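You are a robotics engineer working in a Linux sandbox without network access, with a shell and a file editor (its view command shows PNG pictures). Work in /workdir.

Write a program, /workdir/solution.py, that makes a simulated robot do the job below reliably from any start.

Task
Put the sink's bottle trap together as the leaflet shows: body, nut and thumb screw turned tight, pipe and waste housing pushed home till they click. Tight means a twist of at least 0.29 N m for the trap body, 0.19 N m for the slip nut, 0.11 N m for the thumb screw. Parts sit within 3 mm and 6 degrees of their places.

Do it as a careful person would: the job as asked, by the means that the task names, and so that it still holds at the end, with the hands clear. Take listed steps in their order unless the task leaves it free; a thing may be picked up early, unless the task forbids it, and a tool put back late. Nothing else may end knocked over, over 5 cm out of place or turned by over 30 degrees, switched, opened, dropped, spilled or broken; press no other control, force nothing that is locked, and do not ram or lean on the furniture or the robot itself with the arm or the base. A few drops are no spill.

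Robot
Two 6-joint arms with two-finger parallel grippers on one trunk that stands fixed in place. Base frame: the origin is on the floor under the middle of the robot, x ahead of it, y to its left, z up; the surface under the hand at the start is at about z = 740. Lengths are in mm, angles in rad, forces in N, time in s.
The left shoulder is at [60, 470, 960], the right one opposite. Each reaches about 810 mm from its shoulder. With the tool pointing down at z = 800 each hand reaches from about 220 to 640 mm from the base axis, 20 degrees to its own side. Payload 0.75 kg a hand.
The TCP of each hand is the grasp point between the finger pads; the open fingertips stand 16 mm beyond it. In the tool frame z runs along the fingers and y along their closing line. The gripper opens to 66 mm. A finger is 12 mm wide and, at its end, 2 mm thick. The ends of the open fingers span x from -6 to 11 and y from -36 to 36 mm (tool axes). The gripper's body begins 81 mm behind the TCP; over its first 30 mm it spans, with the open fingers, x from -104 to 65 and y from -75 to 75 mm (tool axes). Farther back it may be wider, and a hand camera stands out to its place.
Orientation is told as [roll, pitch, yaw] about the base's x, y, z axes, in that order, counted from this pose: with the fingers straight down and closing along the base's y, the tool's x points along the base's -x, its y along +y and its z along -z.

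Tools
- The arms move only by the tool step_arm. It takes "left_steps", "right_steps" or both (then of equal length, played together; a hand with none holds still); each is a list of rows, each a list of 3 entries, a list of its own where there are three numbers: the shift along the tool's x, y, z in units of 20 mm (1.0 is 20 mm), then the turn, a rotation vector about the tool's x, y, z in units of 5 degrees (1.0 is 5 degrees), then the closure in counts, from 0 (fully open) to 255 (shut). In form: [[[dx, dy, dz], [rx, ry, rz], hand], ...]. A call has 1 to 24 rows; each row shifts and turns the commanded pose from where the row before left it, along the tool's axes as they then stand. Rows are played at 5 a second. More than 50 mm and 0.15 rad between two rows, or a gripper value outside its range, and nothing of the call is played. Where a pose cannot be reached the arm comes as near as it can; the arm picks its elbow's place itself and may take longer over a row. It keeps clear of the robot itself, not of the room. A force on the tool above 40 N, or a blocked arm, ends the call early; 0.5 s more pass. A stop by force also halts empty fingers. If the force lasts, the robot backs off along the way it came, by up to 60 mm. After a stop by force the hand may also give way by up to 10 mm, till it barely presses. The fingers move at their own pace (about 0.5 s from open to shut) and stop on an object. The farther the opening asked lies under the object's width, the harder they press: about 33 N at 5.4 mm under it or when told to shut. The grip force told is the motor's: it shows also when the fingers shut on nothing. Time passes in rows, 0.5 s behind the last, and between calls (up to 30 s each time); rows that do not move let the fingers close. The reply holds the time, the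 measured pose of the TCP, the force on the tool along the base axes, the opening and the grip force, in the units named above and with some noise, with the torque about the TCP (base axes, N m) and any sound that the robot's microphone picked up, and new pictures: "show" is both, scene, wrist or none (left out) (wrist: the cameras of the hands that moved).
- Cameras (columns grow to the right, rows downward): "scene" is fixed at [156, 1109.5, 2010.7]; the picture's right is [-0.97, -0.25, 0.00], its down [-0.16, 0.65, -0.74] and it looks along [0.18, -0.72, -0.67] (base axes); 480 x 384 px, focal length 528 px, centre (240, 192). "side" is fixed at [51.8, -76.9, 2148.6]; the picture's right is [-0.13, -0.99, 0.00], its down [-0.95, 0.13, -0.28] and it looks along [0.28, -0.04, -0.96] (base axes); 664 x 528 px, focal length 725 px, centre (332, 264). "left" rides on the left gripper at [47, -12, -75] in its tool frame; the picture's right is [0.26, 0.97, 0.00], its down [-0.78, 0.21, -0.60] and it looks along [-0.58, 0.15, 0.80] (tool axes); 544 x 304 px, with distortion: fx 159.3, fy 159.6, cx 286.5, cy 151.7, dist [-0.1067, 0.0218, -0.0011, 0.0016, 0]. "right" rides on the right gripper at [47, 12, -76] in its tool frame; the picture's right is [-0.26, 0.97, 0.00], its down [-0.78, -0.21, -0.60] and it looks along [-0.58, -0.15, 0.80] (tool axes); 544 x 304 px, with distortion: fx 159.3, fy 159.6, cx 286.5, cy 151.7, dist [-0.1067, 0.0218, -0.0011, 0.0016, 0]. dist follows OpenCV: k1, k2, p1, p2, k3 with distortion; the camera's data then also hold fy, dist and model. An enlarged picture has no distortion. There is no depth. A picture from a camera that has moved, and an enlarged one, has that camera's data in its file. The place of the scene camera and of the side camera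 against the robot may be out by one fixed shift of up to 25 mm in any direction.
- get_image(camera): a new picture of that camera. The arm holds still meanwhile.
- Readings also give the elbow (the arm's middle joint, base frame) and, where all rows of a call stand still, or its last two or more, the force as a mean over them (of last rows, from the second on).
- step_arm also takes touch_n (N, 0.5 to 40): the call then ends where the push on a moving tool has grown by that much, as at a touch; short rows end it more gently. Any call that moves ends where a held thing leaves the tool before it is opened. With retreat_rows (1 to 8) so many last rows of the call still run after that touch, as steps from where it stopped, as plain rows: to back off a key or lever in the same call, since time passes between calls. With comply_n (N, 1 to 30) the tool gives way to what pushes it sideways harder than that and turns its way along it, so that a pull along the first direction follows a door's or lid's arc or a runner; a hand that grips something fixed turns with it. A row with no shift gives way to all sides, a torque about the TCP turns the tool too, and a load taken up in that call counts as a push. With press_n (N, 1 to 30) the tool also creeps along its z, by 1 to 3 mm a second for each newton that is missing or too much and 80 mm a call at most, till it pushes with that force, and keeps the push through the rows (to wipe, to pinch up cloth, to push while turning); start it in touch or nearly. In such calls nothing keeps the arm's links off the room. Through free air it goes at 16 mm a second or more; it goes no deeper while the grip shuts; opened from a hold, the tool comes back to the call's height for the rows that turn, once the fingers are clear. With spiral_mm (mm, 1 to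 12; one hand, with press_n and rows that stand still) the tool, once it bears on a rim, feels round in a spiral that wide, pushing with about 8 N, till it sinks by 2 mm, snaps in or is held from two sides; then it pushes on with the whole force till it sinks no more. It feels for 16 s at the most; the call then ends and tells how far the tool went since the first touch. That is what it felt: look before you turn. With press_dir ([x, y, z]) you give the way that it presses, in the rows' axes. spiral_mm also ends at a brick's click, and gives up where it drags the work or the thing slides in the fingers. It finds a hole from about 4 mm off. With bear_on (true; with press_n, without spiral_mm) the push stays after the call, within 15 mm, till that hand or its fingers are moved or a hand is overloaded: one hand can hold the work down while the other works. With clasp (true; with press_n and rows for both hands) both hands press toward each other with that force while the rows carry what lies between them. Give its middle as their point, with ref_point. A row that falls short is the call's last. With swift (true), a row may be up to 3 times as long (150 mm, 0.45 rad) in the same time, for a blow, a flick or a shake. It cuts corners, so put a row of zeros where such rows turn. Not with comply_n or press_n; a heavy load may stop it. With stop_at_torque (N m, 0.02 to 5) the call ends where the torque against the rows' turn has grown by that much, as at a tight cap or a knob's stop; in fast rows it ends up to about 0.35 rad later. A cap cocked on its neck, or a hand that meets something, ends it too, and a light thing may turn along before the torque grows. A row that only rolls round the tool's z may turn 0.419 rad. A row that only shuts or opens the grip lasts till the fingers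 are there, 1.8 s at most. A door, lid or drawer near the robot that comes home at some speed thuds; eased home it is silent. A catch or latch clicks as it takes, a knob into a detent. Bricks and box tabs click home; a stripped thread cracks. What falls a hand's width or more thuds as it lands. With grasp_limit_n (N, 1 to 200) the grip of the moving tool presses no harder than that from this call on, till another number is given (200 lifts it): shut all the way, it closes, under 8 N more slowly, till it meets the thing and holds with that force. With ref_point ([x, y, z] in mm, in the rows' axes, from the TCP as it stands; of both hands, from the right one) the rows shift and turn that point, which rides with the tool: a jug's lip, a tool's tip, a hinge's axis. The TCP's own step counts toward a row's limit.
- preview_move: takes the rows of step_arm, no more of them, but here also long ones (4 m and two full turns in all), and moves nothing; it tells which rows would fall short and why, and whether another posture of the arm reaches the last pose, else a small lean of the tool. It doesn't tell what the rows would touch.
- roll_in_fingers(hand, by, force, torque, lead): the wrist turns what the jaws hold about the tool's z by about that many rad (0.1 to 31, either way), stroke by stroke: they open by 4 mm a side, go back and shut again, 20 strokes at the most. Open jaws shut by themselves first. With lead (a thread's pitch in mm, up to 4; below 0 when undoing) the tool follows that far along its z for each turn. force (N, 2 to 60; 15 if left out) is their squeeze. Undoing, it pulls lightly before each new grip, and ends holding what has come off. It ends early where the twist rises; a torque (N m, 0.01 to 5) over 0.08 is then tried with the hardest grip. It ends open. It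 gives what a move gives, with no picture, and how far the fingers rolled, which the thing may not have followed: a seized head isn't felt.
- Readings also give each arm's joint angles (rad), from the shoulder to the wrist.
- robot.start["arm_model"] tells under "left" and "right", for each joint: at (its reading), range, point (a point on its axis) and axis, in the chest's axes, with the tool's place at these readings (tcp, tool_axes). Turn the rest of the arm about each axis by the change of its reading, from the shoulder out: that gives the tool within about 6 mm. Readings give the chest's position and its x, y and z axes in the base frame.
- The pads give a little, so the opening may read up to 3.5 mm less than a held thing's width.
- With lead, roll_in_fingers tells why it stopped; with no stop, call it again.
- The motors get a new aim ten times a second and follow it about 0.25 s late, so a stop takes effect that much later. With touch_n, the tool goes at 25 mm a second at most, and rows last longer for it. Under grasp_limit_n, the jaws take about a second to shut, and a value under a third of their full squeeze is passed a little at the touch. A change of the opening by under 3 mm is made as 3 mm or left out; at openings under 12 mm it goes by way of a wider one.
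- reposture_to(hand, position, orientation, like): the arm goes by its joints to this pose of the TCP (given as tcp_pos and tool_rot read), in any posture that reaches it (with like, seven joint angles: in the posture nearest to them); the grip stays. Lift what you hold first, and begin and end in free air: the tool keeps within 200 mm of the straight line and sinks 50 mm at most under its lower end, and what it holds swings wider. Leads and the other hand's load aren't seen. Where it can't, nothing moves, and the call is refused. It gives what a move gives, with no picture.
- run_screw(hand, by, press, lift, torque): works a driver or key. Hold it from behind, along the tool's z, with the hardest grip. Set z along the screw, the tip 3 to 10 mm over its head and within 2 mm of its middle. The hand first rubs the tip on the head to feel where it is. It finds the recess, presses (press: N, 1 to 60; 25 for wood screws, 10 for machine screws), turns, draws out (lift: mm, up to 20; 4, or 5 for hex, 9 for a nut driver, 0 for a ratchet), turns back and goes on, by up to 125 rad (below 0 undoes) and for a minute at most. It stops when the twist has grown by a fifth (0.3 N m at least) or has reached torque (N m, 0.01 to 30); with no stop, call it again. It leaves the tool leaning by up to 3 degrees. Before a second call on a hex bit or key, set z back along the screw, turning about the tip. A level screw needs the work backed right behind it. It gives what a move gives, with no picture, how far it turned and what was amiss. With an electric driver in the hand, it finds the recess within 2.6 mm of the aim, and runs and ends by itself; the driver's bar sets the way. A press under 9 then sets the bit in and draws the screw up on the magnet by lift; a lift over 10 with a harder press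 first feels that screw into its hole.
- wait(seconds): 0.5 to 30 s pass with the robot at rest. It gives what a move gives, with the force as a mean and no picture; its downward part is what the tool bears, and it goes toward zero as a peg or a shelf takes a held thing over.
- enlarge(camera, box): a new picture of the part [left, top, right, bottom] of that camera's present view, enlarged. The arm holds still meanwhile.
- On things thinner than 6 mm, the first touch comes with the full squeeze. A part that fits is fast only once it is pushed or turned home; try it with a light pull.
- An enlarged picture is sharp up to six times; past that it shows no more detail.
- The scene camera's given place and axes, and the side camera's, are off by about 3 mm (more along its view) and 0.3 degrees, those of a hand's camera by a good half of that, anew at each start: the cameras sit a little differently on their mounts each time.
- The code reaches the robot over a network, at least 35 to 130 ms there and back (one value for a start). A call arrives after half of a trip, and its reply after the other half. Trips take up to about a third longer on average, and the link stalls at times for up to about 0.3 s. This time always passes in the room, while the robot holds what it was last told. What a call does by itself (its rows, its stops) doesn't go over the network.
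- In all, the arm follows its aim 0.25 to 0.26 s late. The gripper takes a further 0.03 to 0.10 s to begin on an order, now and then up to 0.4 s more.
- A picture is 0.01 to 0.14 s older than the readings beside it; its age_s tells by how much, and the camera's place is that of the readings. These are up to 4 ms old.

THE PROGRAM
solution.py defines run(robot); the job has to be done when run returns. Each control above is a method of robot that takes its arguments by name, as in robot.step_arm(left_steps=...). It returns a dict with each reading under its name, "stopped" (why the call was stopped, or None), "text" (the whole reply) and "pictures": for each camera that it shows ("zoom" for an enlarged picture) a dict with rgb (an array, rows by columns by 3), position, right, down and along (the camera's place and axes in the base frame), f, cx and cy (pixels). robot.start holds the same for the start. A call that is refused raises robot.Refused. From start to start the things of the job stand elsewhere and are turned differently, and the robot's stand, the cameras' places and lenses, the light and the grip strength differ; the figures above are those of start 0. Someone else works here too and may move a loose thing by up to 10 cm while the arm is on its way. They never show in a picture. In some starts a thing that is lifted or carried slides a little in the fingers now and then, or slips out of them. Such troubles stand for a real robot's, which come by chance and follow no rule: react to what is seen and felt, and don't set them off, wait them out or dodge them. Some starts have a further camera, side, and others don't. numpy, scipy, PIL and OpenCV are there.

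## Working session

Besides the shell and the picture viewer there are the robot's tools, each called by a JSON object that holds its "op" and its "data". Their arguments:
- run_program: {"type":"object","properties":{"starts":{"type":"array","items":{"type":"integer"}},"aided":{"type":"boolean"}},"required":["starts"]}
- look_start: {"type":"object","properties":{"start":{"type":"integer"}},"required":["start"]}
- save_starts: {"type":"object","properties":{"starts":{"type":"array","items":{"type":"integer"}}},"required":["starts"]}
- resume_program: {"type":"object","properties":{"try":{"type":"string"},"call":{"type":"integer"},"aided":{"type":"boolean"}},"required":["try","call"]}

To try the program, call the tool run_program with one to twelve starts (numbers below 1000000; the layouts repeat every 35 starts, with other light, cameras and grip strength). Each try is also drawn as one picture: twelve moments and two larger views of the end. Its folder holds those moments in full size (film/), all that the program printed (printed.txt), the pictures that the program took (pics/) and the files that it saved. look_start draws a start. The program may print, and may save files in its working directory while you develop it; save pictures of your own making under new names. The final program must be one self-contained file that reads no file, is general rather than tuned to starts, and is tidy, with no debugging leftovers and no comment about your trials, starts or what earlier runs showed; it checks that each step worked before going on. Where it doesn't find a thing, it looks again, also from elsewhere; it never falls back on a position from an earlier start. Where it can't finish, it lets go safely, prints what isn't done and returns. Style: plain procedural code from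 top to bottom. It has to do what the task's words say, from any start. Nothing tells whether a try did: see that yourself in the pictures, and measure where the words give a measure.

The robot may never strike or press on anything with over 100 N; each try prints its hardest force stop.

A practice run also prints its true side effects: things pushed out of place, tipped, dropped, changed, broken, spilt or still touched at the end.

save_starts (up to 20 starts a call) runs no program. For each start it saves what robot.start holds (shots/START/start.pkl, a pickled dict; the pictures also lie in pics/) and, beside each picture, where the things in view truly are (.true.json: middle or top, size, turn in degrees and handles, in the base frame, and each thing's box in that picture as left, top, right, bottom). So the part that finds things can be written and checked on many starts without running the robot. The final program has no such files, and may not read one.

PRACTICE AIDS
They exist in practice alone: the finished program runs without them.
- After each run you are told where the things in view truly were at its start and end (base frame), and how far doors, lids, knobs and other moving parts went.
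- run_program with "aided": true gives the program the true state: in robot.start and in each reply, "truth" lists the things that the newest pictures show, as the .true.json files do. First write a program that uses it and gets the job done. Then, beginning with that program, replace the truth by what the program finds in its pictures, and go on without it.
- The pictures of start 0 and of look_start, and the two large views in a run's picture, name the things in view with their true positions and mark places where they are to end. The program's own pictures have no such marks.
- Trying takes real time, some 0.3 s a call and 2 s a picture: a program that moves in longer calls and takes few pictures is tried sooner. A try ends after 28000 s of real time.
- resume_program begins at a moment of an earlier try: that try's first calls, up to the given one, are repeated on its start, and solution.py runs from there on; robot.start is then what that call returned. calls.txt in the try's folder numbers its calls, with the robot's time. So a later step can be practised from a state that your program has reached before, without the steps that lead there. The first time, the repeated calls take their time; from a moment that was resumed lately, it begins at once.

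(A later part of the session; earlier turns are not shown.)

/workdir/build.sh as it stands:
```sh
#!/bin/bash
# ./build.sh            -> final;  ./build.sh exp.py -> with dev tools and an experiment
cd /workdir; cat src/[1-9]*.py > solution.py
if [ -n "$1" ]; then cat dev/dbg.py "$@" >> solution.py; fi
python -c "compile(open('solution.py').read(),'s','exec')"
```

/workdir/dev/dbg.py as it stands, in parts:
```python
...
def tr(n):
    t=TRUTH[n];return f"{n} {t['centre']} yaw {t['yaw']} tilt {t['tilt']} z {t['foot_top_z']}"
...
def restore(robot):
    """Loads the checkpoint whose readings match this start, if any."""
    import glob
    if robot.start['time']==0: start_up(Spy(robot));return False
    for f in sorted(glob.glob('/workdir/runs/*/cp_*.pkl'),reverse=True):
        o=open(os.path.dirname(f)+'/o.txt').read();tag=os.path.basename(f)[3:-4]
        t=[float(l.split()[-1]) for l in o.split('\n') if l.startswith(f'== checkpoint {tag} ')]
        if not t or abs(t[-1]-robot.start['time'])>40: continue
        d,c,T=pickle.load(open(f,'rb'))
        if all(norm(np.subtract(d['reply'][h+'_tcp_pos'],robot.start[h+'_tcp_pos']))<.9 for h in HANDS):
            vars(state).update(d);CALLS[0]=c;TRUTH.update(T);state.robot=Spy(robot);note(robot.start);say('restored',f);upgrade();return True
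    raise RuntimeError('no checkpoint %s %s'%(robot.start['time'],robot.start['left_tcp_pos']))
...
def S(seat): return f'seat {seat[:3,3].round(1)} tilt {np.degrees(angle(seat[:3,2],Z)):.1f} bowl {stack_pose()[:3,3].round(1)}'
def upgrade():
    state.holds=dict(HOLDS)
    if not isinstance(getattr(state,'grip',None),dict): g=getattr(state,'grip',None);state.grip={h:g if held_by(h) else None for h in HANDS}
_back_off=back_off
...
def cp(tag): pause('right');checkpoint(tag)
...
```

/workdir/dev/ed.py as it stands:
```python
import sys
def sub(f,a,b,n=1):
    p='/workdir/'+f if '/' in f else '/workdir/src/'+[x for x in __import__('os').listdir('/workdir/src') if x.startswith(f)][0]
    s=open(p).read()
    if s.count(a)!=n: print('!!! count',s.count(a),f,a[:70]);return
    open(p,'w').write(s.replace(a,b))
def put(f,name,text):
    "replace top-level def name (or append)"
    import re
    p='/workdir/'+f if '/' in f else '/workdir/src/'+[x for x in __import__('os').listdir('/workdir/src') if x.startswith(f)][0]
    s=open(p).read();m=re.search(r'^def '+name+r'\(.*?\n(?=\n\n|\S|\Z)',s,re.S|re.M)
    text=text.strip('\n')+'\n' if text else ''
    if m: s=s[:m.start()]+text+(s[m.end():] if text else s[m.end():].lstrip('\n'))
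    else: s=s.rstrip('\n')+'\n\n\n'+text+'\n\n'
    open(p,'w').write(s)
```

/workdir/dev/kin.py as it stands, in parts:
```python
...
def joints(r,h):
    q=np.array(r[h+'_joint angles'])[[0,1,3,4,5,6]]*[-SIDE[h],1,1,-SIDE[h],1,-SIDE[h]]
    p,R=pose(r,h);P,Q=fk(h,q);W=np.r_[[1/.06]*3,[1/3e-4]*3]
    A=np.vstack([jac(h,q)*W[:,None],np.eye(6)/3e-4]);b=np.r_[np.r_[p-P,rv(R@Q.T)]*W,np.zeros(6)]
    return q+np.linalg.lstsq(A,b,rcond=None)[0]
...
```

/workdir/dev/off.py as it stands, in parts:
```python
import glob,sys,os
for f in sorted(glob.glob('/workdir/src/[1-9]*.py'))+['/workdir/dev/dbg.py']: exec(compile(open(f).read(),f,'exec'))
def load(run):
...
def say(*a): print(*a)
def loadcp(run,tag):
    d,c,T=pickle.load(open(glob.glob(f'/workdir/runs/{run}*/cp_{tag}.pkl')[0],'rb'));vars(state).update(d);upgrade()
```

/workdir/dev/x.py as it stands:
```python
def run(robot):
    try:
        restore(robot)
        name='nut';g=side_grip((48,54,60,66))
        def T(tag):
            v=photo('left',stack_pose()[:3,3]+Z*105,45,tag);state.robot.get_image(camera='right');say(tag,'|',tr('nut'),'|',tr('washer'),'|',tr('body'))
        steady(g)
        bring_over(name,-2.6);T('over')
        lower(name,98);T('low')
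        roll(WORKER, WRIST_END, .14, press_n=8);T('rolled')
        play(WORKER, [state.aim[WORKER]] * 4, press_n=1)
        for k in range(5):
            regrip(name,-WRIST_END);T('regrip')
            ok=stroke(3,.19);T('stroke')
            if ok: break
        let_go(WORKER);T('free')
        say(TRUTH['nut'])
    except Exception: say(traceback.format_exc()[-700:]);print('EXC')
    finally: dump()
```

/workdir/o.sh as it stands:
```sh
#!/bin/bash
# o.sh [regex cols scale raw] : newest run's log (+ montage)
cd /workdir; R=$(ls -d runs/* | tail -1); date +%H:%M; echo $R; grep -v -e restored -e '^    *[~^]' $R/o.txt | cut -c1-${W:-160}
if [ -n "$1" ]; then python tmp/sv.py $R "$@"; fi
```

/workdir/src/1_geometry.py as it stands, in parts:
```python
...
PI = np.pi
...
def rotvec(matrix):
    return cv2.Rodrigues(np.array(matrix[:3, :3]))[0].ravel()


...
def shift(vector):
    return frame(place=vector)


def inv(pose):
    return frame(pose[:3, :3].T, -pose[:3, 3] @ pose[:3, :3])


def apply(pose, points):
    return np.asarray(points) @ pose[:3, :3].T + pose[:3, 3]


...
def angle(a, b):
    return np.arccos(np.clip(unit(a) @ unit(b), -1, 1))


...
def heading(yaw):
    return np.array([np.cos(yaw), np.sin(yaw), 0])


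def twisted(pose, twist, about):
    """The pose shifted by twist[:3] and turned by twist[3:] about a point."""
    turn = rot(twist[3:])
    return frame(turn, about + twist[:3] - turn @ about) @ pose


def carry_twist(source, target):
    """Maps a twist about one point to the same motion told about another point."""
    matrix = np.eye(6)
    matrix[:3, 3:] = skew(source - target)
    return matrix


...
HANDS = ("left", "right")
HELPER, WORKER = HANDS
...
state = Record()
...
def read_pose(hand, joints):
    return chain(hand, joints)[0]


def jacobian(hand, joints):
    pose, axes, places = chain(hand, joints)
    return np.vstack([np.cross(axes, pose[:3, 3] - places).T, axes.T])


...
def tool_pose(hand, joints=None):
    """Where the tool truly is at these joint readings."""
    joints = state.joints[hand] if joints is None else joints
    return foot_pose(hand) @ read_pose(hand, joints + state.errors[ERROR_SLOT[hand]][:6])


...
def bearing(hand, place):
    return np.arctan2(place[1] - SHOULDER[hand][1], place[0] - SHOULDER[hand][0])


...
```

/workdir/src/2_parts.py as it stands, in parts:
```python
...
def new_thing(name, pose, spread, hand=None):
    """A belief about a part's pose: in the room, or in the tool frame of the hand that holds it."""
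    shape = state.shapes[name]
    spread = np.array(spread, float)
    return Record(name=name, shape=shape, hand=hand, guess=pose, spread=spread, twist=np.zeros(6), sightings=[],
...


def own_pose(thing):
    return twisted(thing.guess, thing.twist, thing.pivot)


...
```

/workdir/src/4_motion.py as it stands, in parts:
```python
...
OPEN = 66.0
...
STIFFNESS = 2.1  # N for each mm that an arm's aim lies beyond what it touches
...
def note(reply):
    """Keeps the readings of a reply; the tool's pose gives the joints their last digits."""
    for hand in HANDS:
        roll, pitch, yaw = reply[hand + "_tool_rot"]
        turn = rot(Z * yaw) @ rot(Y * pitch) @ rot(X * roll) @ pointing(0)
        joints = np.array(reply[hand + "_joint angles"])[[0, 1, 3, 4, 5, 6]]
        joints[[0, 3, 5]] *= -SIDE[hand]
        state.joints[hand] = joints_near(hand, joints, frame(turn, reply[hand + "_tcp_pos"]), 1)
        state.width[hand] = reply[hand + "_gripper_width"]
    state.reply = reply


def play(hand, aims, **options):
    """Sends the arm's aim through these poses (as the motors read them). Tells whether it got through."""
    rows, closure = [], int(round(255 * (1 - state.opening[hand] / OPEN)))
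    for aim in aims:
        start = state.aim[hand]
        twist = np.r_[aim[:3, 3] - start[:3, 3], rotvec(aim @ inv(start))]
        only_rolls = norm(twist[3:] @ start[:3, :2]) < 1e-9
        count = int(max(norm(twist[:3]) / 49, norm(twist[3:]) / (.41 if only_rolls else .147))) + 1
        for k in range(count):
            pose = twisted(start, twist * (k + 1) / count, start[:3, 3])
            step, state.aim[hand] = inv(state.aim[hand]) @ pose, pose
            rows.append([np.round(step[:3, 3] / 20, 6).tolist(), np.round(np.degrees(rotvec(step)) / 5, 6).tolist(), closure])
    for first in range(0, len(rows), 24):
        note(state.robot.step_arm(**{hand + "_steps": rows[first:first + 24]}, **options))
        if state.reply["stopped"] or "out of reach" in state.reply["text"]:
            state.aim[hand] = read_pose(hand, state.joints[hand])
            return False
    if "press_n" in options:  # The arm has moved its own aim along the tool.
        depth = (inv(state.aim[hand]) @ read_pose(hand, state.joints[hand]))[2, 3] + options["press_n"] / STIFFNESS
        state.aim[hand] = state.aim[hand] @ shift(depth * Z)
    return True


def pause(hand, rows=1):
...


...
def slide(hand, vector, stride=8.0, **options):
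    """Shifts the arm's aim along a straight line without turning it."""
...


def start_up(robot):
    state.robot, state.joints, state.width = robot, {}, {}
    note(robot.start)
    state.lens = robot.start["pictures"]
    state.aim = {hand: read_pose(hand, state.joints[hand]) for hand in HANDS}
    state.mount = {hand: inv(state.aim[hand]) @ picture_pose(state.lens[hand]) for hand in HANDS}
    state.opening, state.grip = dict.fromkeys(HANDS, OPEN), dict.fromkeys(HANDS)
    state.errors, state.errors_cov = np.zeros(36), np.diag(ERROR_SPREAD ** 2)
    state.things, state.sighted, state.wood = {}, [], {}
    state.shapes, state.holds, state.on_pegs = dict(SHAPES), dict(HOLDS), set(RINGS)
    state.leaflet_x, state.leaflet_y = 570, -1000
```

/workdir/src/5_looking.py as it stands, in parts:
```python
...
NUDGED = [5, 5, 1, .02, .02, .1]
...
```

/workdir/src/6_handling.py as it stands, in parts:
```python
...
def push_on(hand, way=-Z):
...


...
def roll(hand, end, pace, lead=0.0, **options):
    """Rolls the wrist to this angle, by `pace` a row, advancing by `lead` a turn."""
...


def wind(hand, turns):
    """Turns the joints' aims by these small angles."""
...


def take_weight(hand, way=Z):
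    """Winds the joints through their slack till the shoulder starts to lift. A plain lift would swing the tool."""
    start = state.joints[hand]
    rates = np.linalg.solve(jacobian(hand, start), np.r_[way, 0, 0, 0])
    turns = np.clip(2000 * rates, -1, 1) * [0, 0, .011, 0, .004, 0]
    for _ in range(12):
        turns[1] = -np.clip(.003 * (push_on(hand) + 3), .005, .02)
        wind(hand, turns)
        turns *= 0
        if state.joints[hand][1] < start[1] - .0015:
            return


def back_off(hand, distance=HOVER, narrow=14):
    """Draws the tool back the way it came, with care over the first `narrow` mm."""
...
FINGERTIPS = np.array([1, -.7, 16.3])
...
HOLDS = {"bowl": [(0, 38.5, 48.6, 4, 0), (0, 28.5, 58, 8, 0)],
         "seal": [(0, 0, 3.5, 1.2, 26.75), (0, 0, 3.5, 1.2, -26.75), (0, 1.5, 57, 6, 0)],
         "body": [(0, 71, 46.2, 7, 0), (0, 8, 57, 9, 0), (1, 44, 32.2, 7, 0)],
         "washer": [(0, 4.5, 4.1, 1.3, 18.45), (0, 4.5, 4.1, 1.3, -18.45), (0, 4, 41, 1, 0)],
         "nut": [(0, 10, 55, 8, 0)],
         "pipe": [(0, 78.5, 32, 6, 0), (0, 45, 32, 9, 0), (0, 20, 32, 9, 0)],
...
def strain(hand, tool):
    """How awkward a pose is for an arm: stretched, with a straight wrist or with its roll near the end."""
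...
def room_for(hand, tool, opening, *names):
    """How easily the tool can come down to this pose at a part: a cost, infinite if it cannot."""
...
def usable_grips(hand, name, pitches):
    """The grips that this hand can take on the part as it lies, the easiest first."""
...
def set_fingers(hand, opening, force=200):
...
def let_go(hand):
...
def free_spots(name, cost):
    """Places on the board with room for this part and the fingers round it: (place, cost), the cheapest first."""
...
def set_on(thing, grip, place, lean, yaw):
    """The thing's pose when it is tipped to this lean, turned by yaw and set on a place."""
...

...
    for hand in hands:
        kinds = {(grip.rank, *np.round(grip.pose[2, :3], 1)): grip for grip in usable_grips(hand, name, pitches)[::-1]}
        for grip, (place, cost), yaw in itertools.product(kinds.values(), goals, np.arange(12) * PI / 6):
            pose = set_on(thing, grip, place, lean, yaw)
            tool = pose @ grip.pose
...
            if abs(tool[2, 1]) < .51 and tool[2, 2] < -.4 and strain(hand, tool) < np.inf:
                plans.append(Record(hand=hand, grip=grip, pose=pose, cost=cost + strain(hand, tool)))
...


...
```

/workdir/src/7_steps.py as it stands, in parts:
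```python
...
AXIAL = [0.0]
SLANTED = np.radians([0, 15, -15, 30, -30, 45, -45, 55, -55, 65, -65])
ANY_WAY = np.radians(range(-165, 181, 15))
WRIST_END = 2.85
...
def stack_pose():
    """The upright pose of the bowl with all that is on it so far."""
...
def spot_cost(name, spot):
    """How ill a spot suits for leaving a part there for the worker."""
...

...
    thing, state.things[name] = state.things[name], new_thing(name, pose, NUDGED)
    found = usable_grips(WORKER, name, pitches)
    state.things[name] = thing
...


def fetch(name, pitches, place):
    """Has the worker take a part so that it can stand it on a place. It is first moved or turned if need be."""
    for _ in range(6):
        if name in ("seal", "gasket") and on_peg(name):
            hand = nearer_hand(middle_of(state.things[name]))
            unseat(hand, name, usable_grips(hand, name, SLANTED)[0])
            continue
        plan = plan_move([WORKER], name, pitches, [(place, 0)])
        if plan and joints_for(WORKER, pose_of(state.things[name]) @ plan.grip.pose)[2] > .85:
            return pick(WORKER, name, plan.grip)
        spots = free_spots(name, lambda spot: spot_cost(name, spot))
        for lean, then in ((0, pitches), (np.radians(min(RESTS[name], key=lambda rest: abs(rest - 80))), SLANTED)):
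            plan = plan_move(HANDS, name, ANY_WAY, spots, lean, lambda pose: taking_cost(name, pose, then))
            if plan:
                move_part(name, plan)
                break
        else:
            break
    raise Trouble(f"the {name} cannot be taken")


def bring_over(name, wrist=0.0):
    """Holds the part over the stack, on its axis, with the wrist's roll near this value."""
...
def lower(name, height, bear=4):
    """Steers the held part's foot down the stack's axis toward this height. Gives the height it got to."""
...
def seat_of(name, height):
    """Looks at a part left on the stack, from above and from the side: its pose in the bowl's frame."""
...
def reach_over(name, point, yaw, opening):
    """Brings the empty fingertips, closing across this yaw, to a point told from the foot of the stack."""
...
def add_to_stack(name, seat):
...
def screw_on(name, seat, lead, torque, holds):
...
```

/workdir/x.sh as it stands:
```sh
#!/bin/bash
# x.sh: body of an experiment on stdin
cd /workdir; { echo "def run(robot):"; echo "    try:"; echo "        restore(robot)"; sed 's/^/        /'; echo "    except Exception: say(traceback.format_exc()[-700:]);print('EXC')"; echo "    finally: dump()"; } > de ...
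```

```bash
cd /workdir; cat > tmp/e.py <<'E'
import sys; sys.path.insert(0,'/workdir/dev')
from ed import *
put('6','plan_move','''def plan_move(hands, name, pitches, goals, lean=0.0, then=lambda pose: 0):
    """The cheapest way to take a part to one of these (place, cost), given what each pose will then cost.
    None if there is no way."""
    thing, plans, possible = state.things[name], [], {}
    for hand in hands:
        kinds = {(grip.rank, *np.round(grip.pose[2, :3], 1)): grip for grip in usable_grips(hand, name, pitches)[::-1]}
        for grip, (place, cost), yaw in itertools.product(kinds.values(), goals, np.arange(12) * PI / 6):
            pose = set_on(thing, grip, place, lean, yaw)
            tool = pose @ grip.pose
            cost += grip.cost + .6 * angle(tool[:3, 2], -Z) ** 2 + abs(pose[:3, 2] @ heading(bearing(WORKER, place)))
            if abs(tool[2, 1]) < .51 and tool[2, 2] < -.4 and strain(hand, tool) < np.inf:
                plans.append(Record(hand=hand, grip=grip, pose=pose, cost=cost + strain(hand, tool)))
    for plan in sorted(plans, key=lambda plan: plan.cost)[:1500]:
        key = (*np.round(plan.pose[:2, 3] / 10), *np.round(3 * plan.pose[:2, 2]))
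        if key not in possible and len(possible) < 30:
            if room_for(plan.hand, plan.pose @ plan.grip.pose, plan.grip.opening, name) < np.inf:
                plan.cost += then(plan.pose)
                possible[key] = plan
    return min((plan for plan in possible.values() if plan.cost < np.inf), key=lambda plan: plan.cost, default=None)
''')
put('7','can_take','''def taking_cost(name, pose, pitches):
    """How hard it would be for the worker to take the part if it lay at this pose."""
    thing, state.things[name] = state.things[name], new_thing(name, pose, NUDGED)
    found = usable_grips(WORKER, name, pitches)
    state.things[name] = thing
    return found[0].cost if found else np.inf
''')
sub('7','lambda pose: can_take(name, pose, then)','lambda pose: taking_cost(name, pose, then)')
E
python tmp/e.py; cat > tmp/t1.py <<'E'
exec(open('/workdir/dev/off.py').read())
loadcp('064','nut')
name='pipe'
def P(p): return p and (p.hand,p.grip.rank,p.grip.pose[:3,2].round(2),p.pose[:3,3].round(),p.pose[:3,2].round(2),round(p.cost,2))
spots = free_spots(name, lambda spot: spot_cost(name, spot))
for lean in (0,np.radians(87.4)):
    t=time.time();p=plan_move(HANDS,name,ANY_WAY,spots,lean,lambda pose:taking_cost(name,pose,SLANTED));print(P(p),time.time()-t)
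state.things[name]=new_thing(name,p.pose,NUDGED)
t=time.time();print(P(plan_move([WORKER],name,SLANTED,[(stack_pose()[:3,3]+100*Z,0)])),time.time()-t)
E
export OMP_NUM_THREADS=1; timeout 500 python tmp/t1.py | sed 's/np.float64//g;s/array//g'
./x.sh <<'E'
def T(*ns): state.robot.get_image(camera='scene');say('   T',*[tr(n) for n in ns])
name='nut'
screw_on(name,98,3,.19,(54,60,66,72))
seat=seat_of(name,99);say(S(seat));T('nut','bowl');add_to_stack(name,seat);cp('nut')
name='pipe';fetch(name,SLANTED,stack_pose()[:3,3]+100*Z);cp('pipeheld');bring_over(name)
say('low',lower(name,95));T('pipe');let_go(WORKER);back_off(WORKER);T('pipe');cp('pipein')
seat=seat_of(name,90);say(S(seat));cp('pipeseen')
E
```

```text
None 0.5007109642028809
('right', 1, ([ 0.97, -0.  ,  0.26]), ([ 521., -292.,  768.]), ([-0.4 ,  0.91,  0.05]), (2.03)) 4.690464973449707
('right', 1, ([ 0.82, -0.  , -0.57]), ([321.,  -6., 852.]), ([ 0., -0.,  1.]), (1.73)) 0.15061450004577637
```

{"op": "resume_program", "data": {"try": "063_start0", "call": 734, "aided": true}}

```text
start 0: the program ran to its end; ended at 1232 s after 210 calls; force stops 0; side effects: none; picture: runs/066_start0/film.png
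truly, at the start (base frame, mm): trap bowl middle [441.0, -137.0, 773.0], turned -108.0 degrees; bowl seal middle [396.0, -16.0, 763.0], turned -90.0 degrees; pipe washer middle [396.0, 74.0, 765.0], turned -90.0 degrees; waste gasket middle [397.0, -276.0, 764.0], turned -90.0 degrees; waste strainer middle [350.0, -445.0, 758.0], turned -138.0 degrees; trap body middle [540.0, -26.0, 777.0], turned 26.0 degrees; slip nut middle [563.0, 165.0, 761.0], turned 123.0 degrees; inlet pipe middle [547.0, -156.0, 770.0], turned 149.0 degrees; waste housing middle [552.0, -381.0, 771.0], turned 104.0 degrees; thumb screw middle [532.0, -473.0, 764.0], turned -20.0 degrees; trap board middle [456.0, -146.0, 754.0], turned -90.0 degrees
truly, at the end (base frame, mm): trap bowl middle [321.0, -2.0, 773.0], turned -161.0 degrees; bowl seal middle [322.0, -2.0, 783.0], turned -74.0 degrees; pipe washer middle [321.0, -2.0, 864.0], turned 62.0 degrees; waste gasket middle [392.0, -283.0, 764.0], turned -89.0 degrees; waste strainer middle [348.0, -452.0, 758.0], turned -137.0 degrees; trap body middle [318.0, 9.0, 824.0], turned 108.0 degrees; slip nut middle [321.0, -2.0, 861.0], turned -54.0 degrees; inlet pipe middle [321.0, -2.0, 869.0], turned -160.0 degrees; waste housing middle [549.0, -385.0, 771.0], turned 105.0 degrees; thumb screw middle [534.0, -467.0, 764.0], turned -19.0 degrees; trap board middle [450.0, -152.0, 754.0], turned -89.0 degrees
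EXC
```

```bash
cd /workdir; W=190 ./o.sh 'pipe' 4 0.65
```

```text
13:21
runs/066_start0
#738 l sight ok s0.75 h0.99 x3 s0.75 h0.99 x1 bowl at [319.8  -2.3 752.5] tilt 0.1
#742 l sight ok s0.76 h1.00 x4 s0.76 h1.00 x0 bowl at [319.8  -2.1 752.3] tilt 0.0
#757 r sight ok s0.79 h0.84 x0 s0.79 h0.84 x0 nut at [317.6  -4.4 884. ] tilt 0.2 in hand [ 0.6 -0.8 16.8] axis [  0.6  -0.8 -57.3]
#757 r sight ok s0.78 h0.56 x3 s0.78 h0.56 x2 bowl at [320.9  -5.6 753.8] tilt 0.3
#765 r steer 6 steps HIT rad 1.2 tan -0.7 z 8.5 F [3.2, 7.1, 10.1] reach 533
#771 r sight ok s0.72 h0.87 x2 s0.72 h0.87 x1 nut at [322.3  -5.7 858.3] tilt 3.2
#785 stroke False drag 0.07 -1.18:0.12 0.49:0.14 2.15:0.21 2.65:0.18 w 53.8
#788 r sight ok s0.77 h0.89 x2 s0.77 h0.89 x2 nut at [320.8  -9.4 856.7] tilt 3.2
#793 r steer 5 steps ok rad 2.8 tan 0.6 z -0.6 F [4.0, 7.8, 0.1] reach 529
#799 stroke False drag 0.06 -1.18:0.17 0.49:0.12 2.16:0.16 2.65:0.18 w 53.5
#802 r sight ok s0.77 h0.82 x1 s0.77 h0.82 x0 nut at [319.  -10.7 854.3] tilt 4.0
#802 r steer 0 steps ok rad 2.0 tan -0.4 z 0.1 F [4.3, 8.5, 0.2] reach 527
   !! 806 stopped in row 10 (right hand): the torque grew by the amount asked
#808 stroke True drag 0.04 -1.19:0.16 -0.53:-0.40 -0.52:0.27 -0.50:0.47 w 53.2
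#820 r sight ok s0.67 h0.46 x3 s0.67 h0.45 x1 bowl at [318.6  -2.8 752.6] tilt 0.2
#820 r sight ok s0.75 h0.94 x11 s0.75 h0.93 x6 nut at [318.8  -3.4 852.3] tilt 0.2
#822 r sight ok s0.77 h0.44 x9 s0.74 h0.42 x2 bowl at [318.5  -2.8 753.7] tilt 0.2
#822 r sight ok s0.80 h0.91 x1 s0.80 h0.91 x0 nut at [318.9  -3.2 851.3] tilt 0.2
seat [ 0.   0.6 97.6] tilt 0.2 bowl [318.5  -2.8 753.7]
   T nut [321.0, -2.0, 861.0] yaw -54.0 tilt 0 z [851.0, 870.0] bowl [321.0, -2.0, 773.0] yaw -161.0 tilt 0 z [752.0, 795.0]
== checkpoint nut call 824 t 1108.7
#824 PICK pipe right w 32 wall 0 tilt 18 slant -0.00 cost 0.79
#828 r sight ok new s0.31 h1.00 x65 s0.81 h1.00 x2 pipe at [ 514.2 -196.8  767.6] tilt 87.1
#838 r steer 10 steps ok rad 0.9 tan -0.2 z 0.5 F [2.3, 0.5, 2.7] reach 572
#839 r sight ok s0.80 h1.00 x1 s0.80 h1.00 x0 pipe at [ 514.4 -196.8  767.6] tilt 87.2
#846 r steer 7 steps ok rad 0.3 tan 0.1 z -0.0 F [1.4, 0.5, 2.7] reach 572
#857 back_off rad [-0.1 -1.1  1.1  1.5 -0.7 -1.7 -3.1 -0.6 -0.8] tan 1.3
#858 r sight ok s0.78 h0.77 x1 s0.78 h0.77 x1 pipe at [ 512.1 -195.4  831.1] tilt 87.4 in hand [42.8 -2.  -6.9] axis [-55.2   1.3  15.3]
   width 30.2 29.8
#863 r sight ok s0.75 h0.76 x0 s0.75 h0.76 x0 pipe at [ 518.4 -292.5  804.5] tilt 87.5 in hand [42.9 -2.  -7. ] axis [-55.2   1.3  15.3]
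#875 r steer 12 steps HIT rad 0.2 tan 0.7 z 0.6 F [-1.3, -1.6, 5.9] reach 494
#885 back_off rad [-2.3 -1.9 -2.  -1.8 -2.3 -1.9 -1.3 -0.3] tan 1.6
#886 r sight ok s0.78 h1.00 x4 s0.78 h1.00 x2 pipe at [ 525.5 -289.3  767.7] tilt 87.6
#886 PICK pipe right w 32 wall 0 tilt 33 slant 0.00 cost 0.99
#890 r sight ok s0.80 h1.00 x0 s0.80 h1.00 x0 pipe at [ 525.4 -289.4  767.8] tilt 87.6
#896 r steer 6 steps ok rad -0.2 tan 0.1 z 0.4 F [0.9, 1.4, 3.2] reach 501
#897 r sight ok s0.81 h1.00 x0 s0.81 h1.00 x0 pipe at [ 525.4 -289.4  767.8] tilt 87.7
#904 r steer 7 steps ok rad 0.9 tan 0.4 z 0.5 F [-4.6, -4.7, 2.4] reach 501
#913 back_off rad [-1.6 -0.4 -2.9 -2.2 -1.1  0.8  1.3] tan 0.5
#914 r sight ok s0.81 h0.63 x2 s0.81 h0.63 x2 pipe at [ 526.8 -288.5  831.8] tilt 88.4 in hand [38.7 -0.6 33. ] axis [-46.8  -0.1 -33. ]
   width 30.5 30.8
== checkpoint pipeheld call 915 t 1203.1
#919 r sight ok s0.82 h0.63 x1 s0.82 h0.63 x0 pipe at [318.9  -5.8 902.1] tilt 0.7 in hand [38.8 -0.8 33.1] axis [-47.   -0.  -32.8]
#919 r sight ok s0.78 h0.22 x2 s0.78 h0.22 x2 bowl at [319.7  -3.5 752.6] tilt 0.1
#932 r steer 11 steps ok rad -1.3 tan -0.5 z 0.1 F [-0.2, -0.4, 2.4] reach 534
low 95.05798977152315
   T pipe [322.0, -4.0, 891.0] yaw -158.0 tilt 0 z [849.0, 934.0]
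   T pipe [321.0, -2.0, 869.0] yaw -160.0 tilt 0 z [826.0, 911.0]
== checkpoint pipein call 943 t 1232.3
#944 r sight FAIL s0.77 h0.08 x1 s0.77 h0.08 x1 bowl at [319.7  -3.5 752. ] tilt 0.0
#944 r sight FAIL s0.46 h0.78 x3 s0.54 h0.71 x39 pipe at [320.2  -4.8 847.7] tilt 0.1
Traceback (most recent call last):
  File "solution.py", line 1886, in run
    seat=seat_of(name,90);say(S(seat));cp('pipeseen')
  File "solution.py", line 1597, in seat_of
    raise Lost(name)
<run_path>.Lost: the pipe is not where it was
```

View /workdir/tmp/m1.png

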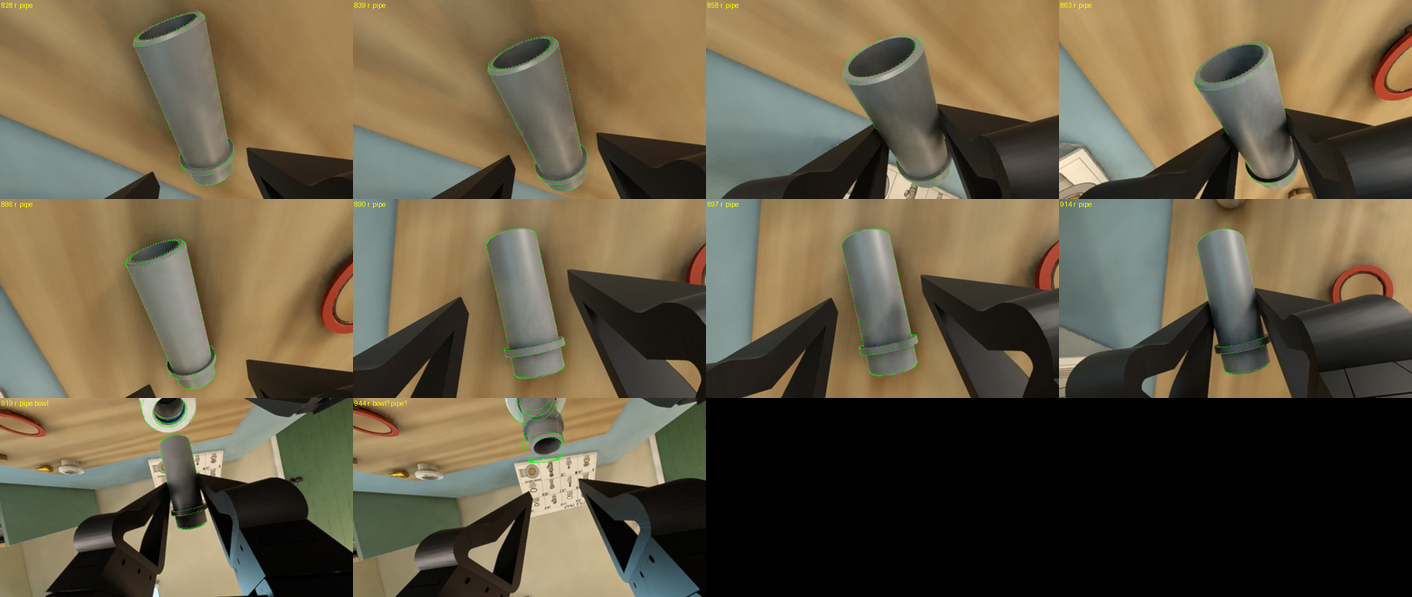

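```bash
cd /workdir; ./x.sh <<'E'
def T(*ns): state.robot.get_image(camera='scene');say('   T',*[tr(n) for n in ns])
name='pipe';state.things[name]=new_thing(name,stack_pose()@shift(74*Z),[1,1,3,.02,.02,.1])
reach_over(name,Z*(74+72),bearing(WORKER,stack_pose()[:3,3]),44)
set_fingers(WORKER,25,3)
for f in (5,10,15,20,25,30):
    play(WORKER,[state.aim[WORKER]]*6,press_n=f);say(f,apply(inv(stack_pose())@tool_pose(WORKER),FINGERTIPS),state.reply['right_force'])
    if 'click' in state.reply['text']: break
T('pipe','bowl');say({k:v for k,v in state.reply.items() if not k.startswith(('left','right','pic','truth','text','chest'))})
play(WORKER,[state.aim[WORKER]]*4,press_n=1);set_fingers(WORKER,OPEN);back_off(WORKER)
seat=seat_of(name,70);say(S(seat));T('pipe');add_to_stack(name,seat);cp('pipe')
name='housing';h=seat[2,3]+71;fetch(name,AXIAL,stack_pose()[:3,3]+(h+10)*Z);cp('housingheld');bring_over(name)
say('low',lower(name,h));T('housing');let_go(WORKER);T('housing');cp('housingon')
E
```

```text
(no output)
```

{"op": "resume_program", "data": {"try": "066_start0", "call": 943, "aided": true}}

```text
start 0: the program ran to its end; ended at 1329 s after 85 calls; force stops 0; side effects: none; picture: runs/067_start0/film.png
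truly, at the start (base frame, mm): trap bowl middle [441.0, -137.0, 773.0], turned -108.0 degrees; bowl seal middle [396.0, -16.0, 763.0], turned -90.0 degrees; pipe washer middle [396.0, 74.0, 765.0], turned -90.0 degrees; waste gasket middle [397.0, -276.0, 764.0], turned -90.0 degrees; waste strainer middle [350.0, -445.0, 758.0], turned -138.0 degrees; trap body middle [540.0, -26.0, 777.0], turned 26.0 degrees; slip nut middle [563.0, 165.0, 761.0], turned 123.0 degrees; inlet pipe middle [547.0, -156.0, 770.0], turned 149.0 degrees; waste housing middle [552.0, -381.0, 771.0], turned 104.0 degrees; thumb screw middle [532.0, -473.0, 764.0], turned -20.0 degrees; trap board middle [456.0, -146.0, 754.0], turned -90.0 degrees
truly, at the end (base frame, mm): trap bowl middle [322.0, 1.0, 773.0], turned -161.0 degrees; bowl seal middle [323.0, 1.0, 783.0], turned -75.0 degrees; pipe washer middle [323.0, 1.0, 864.0], turned 61.0 degrees; waste gasket middle [392.0, -283.0, 764.0], turned -89.0 degrees; waste strainer middle [348.0, -451.0, 758.0], turned -137.0 degrees; trap body middle [319.0, 13.0, 824.0], turned 107.0 degrees; slip nut middle [322.0, 1.0, 861.0], turned -54.0 degrees; inlet pipe middle [322.0, 1.0, 868.0], turned -160.0 degrees; waste housing middle [322.0, 2.0, 917.0], turned 144.0 degrees; thumb screw middle [534.0, -466.0, 764.0], turned -19.0 degrees; trap board middle [450.0, -152.0, 754.0], turned -89.0 degrees
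```

```bash
cd /workdir; W=190 ./o.sh 'pipe|housing' 4 0.65
```

```text
13:41
runs/067_start0
#948 r sight ok s0.75 h0.70 x2 s0.75 h0.70 x0 bowl at [318.6  -3.1 753.1] tilt 0.2
#958 r steer 10 steps ok rad 0.1 tan 0.4 z -1.2 F [4.4, 6.0, 1.8] reach 534
5 [ -1.96  -0.16 143.03] [5.1, 8.6, 9.1]
10 [ -2.55  -0.45 142.97] [4.4, 6.7, 12.8]
15 [ -4.18  -1.29 143.09] [1.9, 1.1, 17.1]
20 [ -6.56  -2.14 143.61] [1.7, 2.8, 23.0]
   !! 964 heard: snap
25 [ -9.51  -3.63 143.17] [2.1, 1.6, 28.2]
30 [-12.04  -4.84 143.57] [2.2, 2.5, 32.5]
   T pipe [326.0, 8.0, 869.0] yaw -160.0 tilt 4 z [825.0, 913.0] bowl [323.0, 2.0, 775.0] yaw -161.0 tilt 4 z [751.0, 799.0]
{'stopped': None, 'time': 1261.8}
#977 r sight ok s0.75 h0.73 x4 s0.75 h0.73 x2 bowl at [320.1   0.3 753. ] tilt 0.0
#977 r sight ok s0.80 h0.74 x4 s0.80 h0.74 x1 pipe at [319.8  -0.1 825. ] tilt 0.2
#979 r sight ok s0.78 h0.75 x3 s0.78 h0.74 x0 bowl at [320.2   0.1 752.6] tilt 0.1
#979 r sight ok s0.78 h0.68 x2 s0.78 h0.68 x1 pipe at [319.8  -0.  824.8] tilt 0.3
seat [ 0.4 -0.1 72.2] tilt 0.3 bowl [320.2   0.1 752.6]
   T pipe [322.0, 1.0, 868.0] yaw -160.0 tilt 0 z [825.0, 910.0]
== checkpoint pipe call 981 t 1278.0
#981 PICK housing right w 57 wall 0 tilt 0 slant 0.00 cost 0.15
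#986 r sight ok new s0.80 h1.00 x232 s0.81 h1.00 x1 housing at [ 546.3 -386.4  752. ] tilt 0.2
#986 r steer 0 steps ok rad 3.3 tan 3.5 z -4.0 F [6.8, 1.9, -0.7] reach 493
#987 r sight ok s0.81 h1.00 x0 s0.81 h1.00 x0 housing at [ 546.3 -386.5  752. ] tilt 0.2
#995 r steer 8 steps ok rad -0.2 tan -0.8 z 0.2 F [0.8, 0.4, 2.7] reach 493
#1005 r sight ok s0.80 h0.89 x2 s0.80 h0.89 x2 housing at [ 547.7 -386.8  815.7] tilt 0.4 in hand [-0.  -0.4 38. ] axis [ -0.3  -0.6 -57.3]
   width 55.0 30.4
== checkpoint housingheld call 1006 t 1304.6
#1012 r sight ok s0.80 h0.89 x0 s0.80 h0.89 x0 housing at [318.8   0.3 916.4] tilt 0.4 in hand [ 0.1 -0.4 37.9] axis [ -0.4  -0.6 -57.3]
#1012 r sight ok s0.75 h0.69 x1 s0.75 h0.69 x0 bowl at [319.8  -0.1 752.5] tilt 0.1
#1023 r steer 11 steps HIT rad 0.8 tan -0.4 z 1.5 F [6.3, 12.1, 6.3] reach 537
low 144.67740891066353
   T housing [322.0, 2.0, 917.0] yaw 144.0 tilt 1 z [897.0, 937.0]
   T housing [322.0, 2.0, 917.0] yaw 144.0 tilt 0 z [898.0, 937.0]
== checkpoint housingon call 1028 t 1328.9
```

View /workdir/tmp/m1.png

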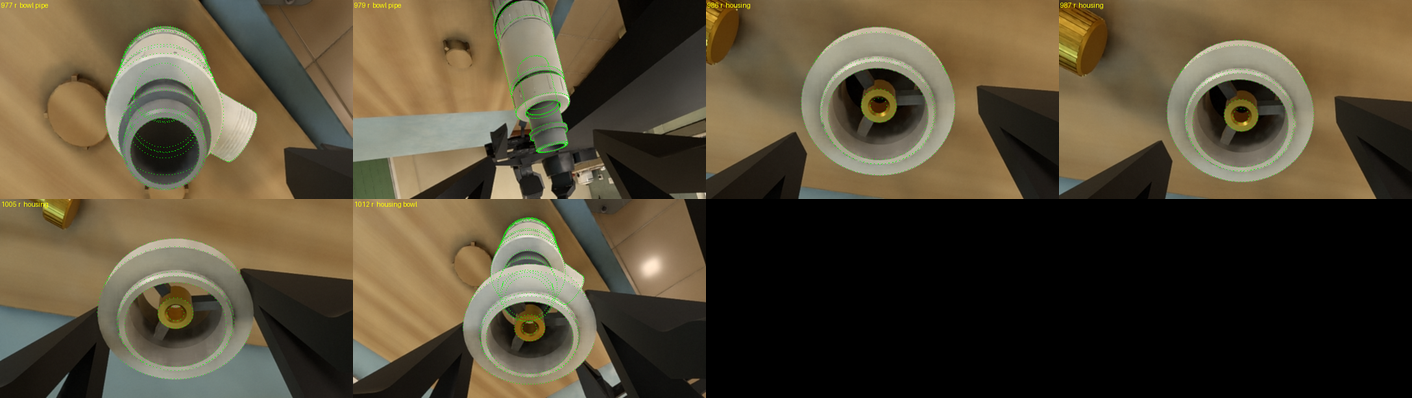

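```bash
cd /workdir; sed -n '12,24p;36,42p' runs/067_start0/moves.txt | cut -c1-130; grep -n "press_n\|STIFFNESS" src/*.py
```

```text
956  r 1 r535.1 t586.6 z918.3 F 8 -1 1.4 Mz 0.09 w 43.5 0.1 q6 -0.02 lag -3 1 1 1 -8 -20 
957  r 1 r535.6 t586.8 z917.3 F 6 -1 2.6 Mz 0.09 w 43.5 0.0 q6 -0.02 lag -3 0 -1 1 -8 -19 
958  r 1 r534.7 t586.8 z914.2 F 7 -1 1.8 Mz 0.06 w 43.5 0.1 q6 -0.02 lag -2 0 3 1 -10 -19 
959  r 3 r534.1 t586.2 z912.6 F -2 -2 -0.2 Mz 0.1 w 31.5 3.7 q6 -0.02 lag -2 1 8 -3 -13 -18 grasp_limit_n=3 
960  r 6 r536.3 t585.8 z912.5 F 10 -0 9.1 Mz 0.09 w 31.8 3.8 q6 -0.02 lag -2 -3 15 -5 -32 -18 press_n=5 
961  r 6 r536.8 t585.9 z912.4 F 8 -1 12.8 Mz 0.1 w 31.5 4.1 q6 -0.02 lag -1 -10 10 -5 -27 -18 press_n=10 
962  r 6 r538.5 t586.0 z912.5 F 2 -1 17.1 Mz 0.04 w 31.5 4.2 q6 -0.02 lag -1 -15 12 -5 -36 -18 press_n=15 
963  r 6 r540.7 t585.9 z913.1 F 3 -0 23.0 Mz 0.07 w 31.5 4.3 q6 -0.02 lag -1 -24 19 -5 -53 -18 press_n=20 
964  r 6 r543.7 t586.1 z912.6 F 2 -1 28.2 Mz 0.02 w 31.5 4.2 q6 -0.02 lag 0 -26 19 -6 -68 -17 press_n=25 ['heard: snap']
965  r 6 r546.2 t586.2 z913.0 F 3 -1 32.5 Mz 0.03 w 31.5 4.2 q6 -0.02 lag 0 -31 17 -6 -77 -17 press_n=30 
967  r 4 r536.9 t586.0 z911.3 F -9 1 7.2 Mz 0.02 w 31.8 4.0 q6 -0.02 lag 0 -23 0 -6 -11 -17 press_n=1 
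968  r 3 r535.0 t586.7 z902.5 F -3 -0 2.2 Mz 0.08 w 65.8 0.1 q6 -0.02 lag -1 2 25 -1 -39 -16 grasp_limit_n=200 
969  r 1 r534.4 t586.8 z902.1 F 2 1 -1.5 Mz 0.06 w 65.8 0.1 q6 -0.02 lag 0 17 38 -3 -42 -16 
984  r 3 r495.5 t98.8 z811.3 F 8 -0 -0.2 Mz 0.05 w 65.8 0.1 q6 -0.33 lag 9 55 -30 26 -18 -27 
985  r 3 r497.2 t98.5 z809.0 F 7 1 -0.7 Mz 0.11 w 65.8 0.1 q6 -0.33 lag 10 53 -28 28 -18 -26 
988  r 5 r496.5 t95.3 z807.3 F 7 -0 -1.1 Mz -0.04 w 65.8 0.1 q6 -0.33 lag 9 59 -36 28 -16 -20 
989  r 1 r495.8 t95.1 z804.7 F 6 1 -0.2 Mz -0.01 w 65.8 0.1 q6 -0.33 lag 10 52 -36 28 -14 -21 
990  r 1 r496.5 t95.2 z802.9 F 3 0 2.3 Mz -0.03 w 65.8 0.2 q6 -0.33 lag 11 46 -36 29 -16 -21 
991  r 1 r495.9 t94.6 z800.5 F 2 0 1.7 Mz -0.05 w 65.8 0.0 q6 -0.33 lag 11 43 -38 29 -13 -20 
992  r 1 r494.0 t93.7 z796.5 F 2 1 2.5 Mz -0.07 w 65.8 0.3 q6 -0.33 lag 9 42 -32 30 -17 -21 
src/4_motion.py:7:STIFFNESS = 2.1  # N for each mm that an arm's aim lies beyond what it touches
src/4_motion.py:94:    if "press_n" in options:  # The arm has moved its own aim along the tool.
src/4_motion.py:95:        depth = (inv(state.aim[hand]) @ read_pose(hand, state.joints[hand]))[2, 3] + options["press_n"] / STIFFNESS
src/6_handling.py:79:    play(hand, [state.aim[hand]] * rows, press_n=force)
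src/6_handling.py:80:    play(hand, [state.aim[hand]] * 4, press_n=1)
src/6_handling.py:283:        play(hand, [state.aim[hand]] * 3, press_n=1)
src/7_steps.py:236:    roll(WORKER, WRIST_END, .14, press_n=8)
src/7_steps.py:237:    play(WORKER, [state.aim[WORKER]] * 4, press_n=1)
```

```bash
cd /workdir; cat > tmp/e.py <<'E'
import sys; sys.path.insert(0,'/workdir/dev')
from ed import *
sub('4','STIFFNESS = 2.1  # N for each mm that an arm\'s aim lies beyond what it touches\n','JOINT_STIFFNESS = np.array([43, 265, 227, 10, 37, 10]) * 1e3  # N mm for each rad that a joint is off its aim\n')
sub('4','''    if "press_n" in options:  # The arm has moved its own aim along the tool.
        depth = (inv(state.aim[hand]) @ read_pose(hand, state.joints[hand]))[2, 3] + options["press_n"] / STIFFNESS
        state.aim[hand] = state.aim[hand] @ shift(depth * Z)
''','')
put('6','press','')
sub('6','def take_weight(','''def bear_down(hand, force):
    """Winds the joints up so that the tool pushes straight down by this much more."""
    wind(hand, -force * jacobian(hand, state.joints[hand])[2] / JOINT_STIFFNESS)


def press(hand, force):
    """Pushes straight down, harder and harder up to this force, and eases off. Tells whether something snapped in."""
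    rest, spot = state.aim[hand], tool_pose(hand)[:3, 3]
    state.heard = ""
    for _ in range(16):
        if "snap" in state.heard or push_on(hand) > force or state.reply["stopped"] or tool_pose(hand)[2, 3] < spot[2] - 12:
            break
        drift = (tool_pose(hand)[:3, 3] - spot) * [1, 1, 0]
        if norm(drift) > 1:
            slide(hand, -.7 * drift)
        bear_down(hand, np.clip(force - push_on(hand), 2, 5))
    if not state.reply["stopped"]:
        play(hand, between(state.aim[hand], rest, 4))
    return "snap" in state.heard


def take_weight(''')
sub('1','def carry_twist(','''def twist_to(a, b):
    """The twist about pose a's origin that leads to pose b."""
    return np.r_[b[:3, 3] - a[:3, 3], rotvec(b @ inv(a))]


def between(a, b, count):
    """So many poses that lead evenly from a to b."""
    return [twisted(a, twist_to(a, b) * (k + 1) / count, a[:3, 3]) for k in range(count)]


def carry_twist(''')
sub('4','''        start = state.aim[hand]
        twist = np.r_[aim[:3, 3] - start[:3, 3], rotvec(aim @ inv(start))]
        only_rolls = norm(twist[3:] @ start[:3, :2]) < 1e-9
        count = int(max(norm(twist[:3]) / 49, norm(twist[3:]) / (.41 if only_rolls else .147))) + 1
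        for k in range(count):
            pose = twisted(start, twist * (k + 1) / count, start[:3, 3])
''','''        twist = twist_to(state.aim[hand], aim)
        only_rolls = norm(twist[3:] @ aim[:3, :2]) < 1e-9
        count = int(max(norm(twist[:3]) / 49, norm(twist[3:]) / (.41 if only_rolls else .147))) + 1
        for pose in between(state.aim[hand], aim, count):
''')
sub('4','    state.reply = reply\n','''    state.reply = reply
    state.heard += "".join(line for line in reply["text"].splitlines() if line.startswith("heard"))
''')
sub('4','state.robot, state.joints, state.width = robot, {}, {}','state.robot, state.joints, state.width, state.heard = robot, {}, {}, ""')
sub('6','        play(hand, [state.aim[hand]] * 3, press_n=1)','        bear_down(hand, 2 - push_on(hand))')
sub('7','''    roll(WORKER, WRIST_END, .14, press_n=8)
    play(WORKER, [state.aim[WORKER]] * 4, press_n=1)
''','''    bear_down(WORKER, 10 - push_on(WORKER))
    roll(WORKER, WRIST_END, .14, lead)
    bear_down(WORKER, -push_on(WORKER))
''')
sub('dev/dbg.py','    state.holds=dict(HOLDS)\n','    state.holds=dict(HOLDS);state.heard=""\n')
sub('dev/dbg.py','vars(state).update(d);CALLS[0]=c;','vars(state).update(d);state.heard="";CALLS[0]=c;')
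open('/workdir/dev/dbg.py','a').write('''def T(*ns): state.robot.get_image(camera='scene');say('   T',*[tr(n) for n in ns])
def resync(hand):
    for k in range(8):
        if not slide(hand,Z*(3 if k%4<2 else -3),touch_n=.5): return
    say('no resync')
_press=press
def press(hand,*a):
    c=len(LOG);p=tool_pose(hand)[:3,3];ok=_press(hand,*a);h=heading(state.joints[hand][0])
    say(f'#{CALLS[0]} press',ok,' '.join(f"{l['F'][2]:.0f}:{(tool_pose(hand,l['q'])[:3,3]-p)@h:.1f}/{tool_pose(hand,l['q'])[2,3]-p[2]:.1f}" for l in LOG[c:]));return ok
''')
E
python tmp/e.py;  ./x.sh <<'E'
resync(WORKER);back_off(WORKER)
name='housing';h=144
reach_over(name,Z*(h+38),bearing(WORKER,stack_pose()[:3,3]),50)
set_fingers(WORKER,35,3)
press(WORKER,35);T('housing')
set_fingers(WORKER,OPEN);back_off(WORKER)
seat=seat_of(name,h);say(S(seat));T('housing');add_to_stack(name,seat);cp('housing')
name='gasket';h=180;fetch(name,AXIAL,stack_pose()[:3,3]+(h+10)*Z);cp('gasketheld');bring_over(name)
say('low',lower(name,h+3+1.5+max(0,FINGERTIPS[2]-own_pose(state.things[name])[2,3]),2.5));T('gasket','housing');let_go(WORKER);back_off(WORKER);state.opening[WORKER]=OPEN;pause(WORKER);T('gasket','housing');cp('gasketon')
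seat=seat_of(name,h);say(S(seat));cp('gasketseen')
E
```

```text
(no output)
```

{"op": "resume_program", "data": {"try": "067_start0", "call": 1028, "aided": true}}

```text
start 0: the program ran to its end; ended at 1497 s after 162 calls; force stops 0; side effects: none; picture: runs/068_start0/film.png
truly, at the start (base frame, mm): trap bowl middle [441.0, -137.0, 773.0], turned -108.0 degrees; bowl seal middle [396.0, -16.0, 763.0], turned -90.0 degrees; pipe washer middle [396.0, 74.0, 765.0], turned -90.0 degrees; waste gasket middle [397.0, -276.0, 764.0], turned -90.0 degrees; waste strainer middle [350.0, -445.0, 758.0], turned -138.0 degrees; trap body middle [540.0, -26.0, 777.0], turned 26.0 degrees; slip nut middle [563.0, 165.0, 761.0], turned 123.0 degrees; inlet pipe middle [547.0, -156.0, 770.0], turned 149.0 degrees; waste housing middle [552.0, -381.0, 771.0], turned 104.0 degrees; thumb screw middle [532.0, -473.0, 764.0], turned -20.0 degrees; trap board middle [456.0, -146.0, 754.0], turned -90.0 degrees
truly, at the end (base frame, mm): trap bowl middle [322.0, 1.0, 773.0], turned -161.0 degrees; bowl seal middle [322.0, 1.0, 783.0], turned -75.0 degrees; waste gasket middle [320.0, 1.0, 935.0], turned 1.0 degrees; waste strainer middle [348.0, -451.0, 758.0], turned -137.0 degrees; trap body middle [318.0, 12.0, 824.0], turned 107.0 degrees; slip nut middle [322.0, 1.0, 861.0], turned -54.0 degrees; inlet pipe middle [322.0, 1.0, 868.0], turned -160.0 degrees; waste housing middle [322.0, 1.0, 916.0], turned 144.0 degrees; thumb screw middle [535.0, -465.0, 764.0], turned -19.0 degrees; trap board middle [450.0, -152.0, 754.0], turned -89.0 degrees
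```

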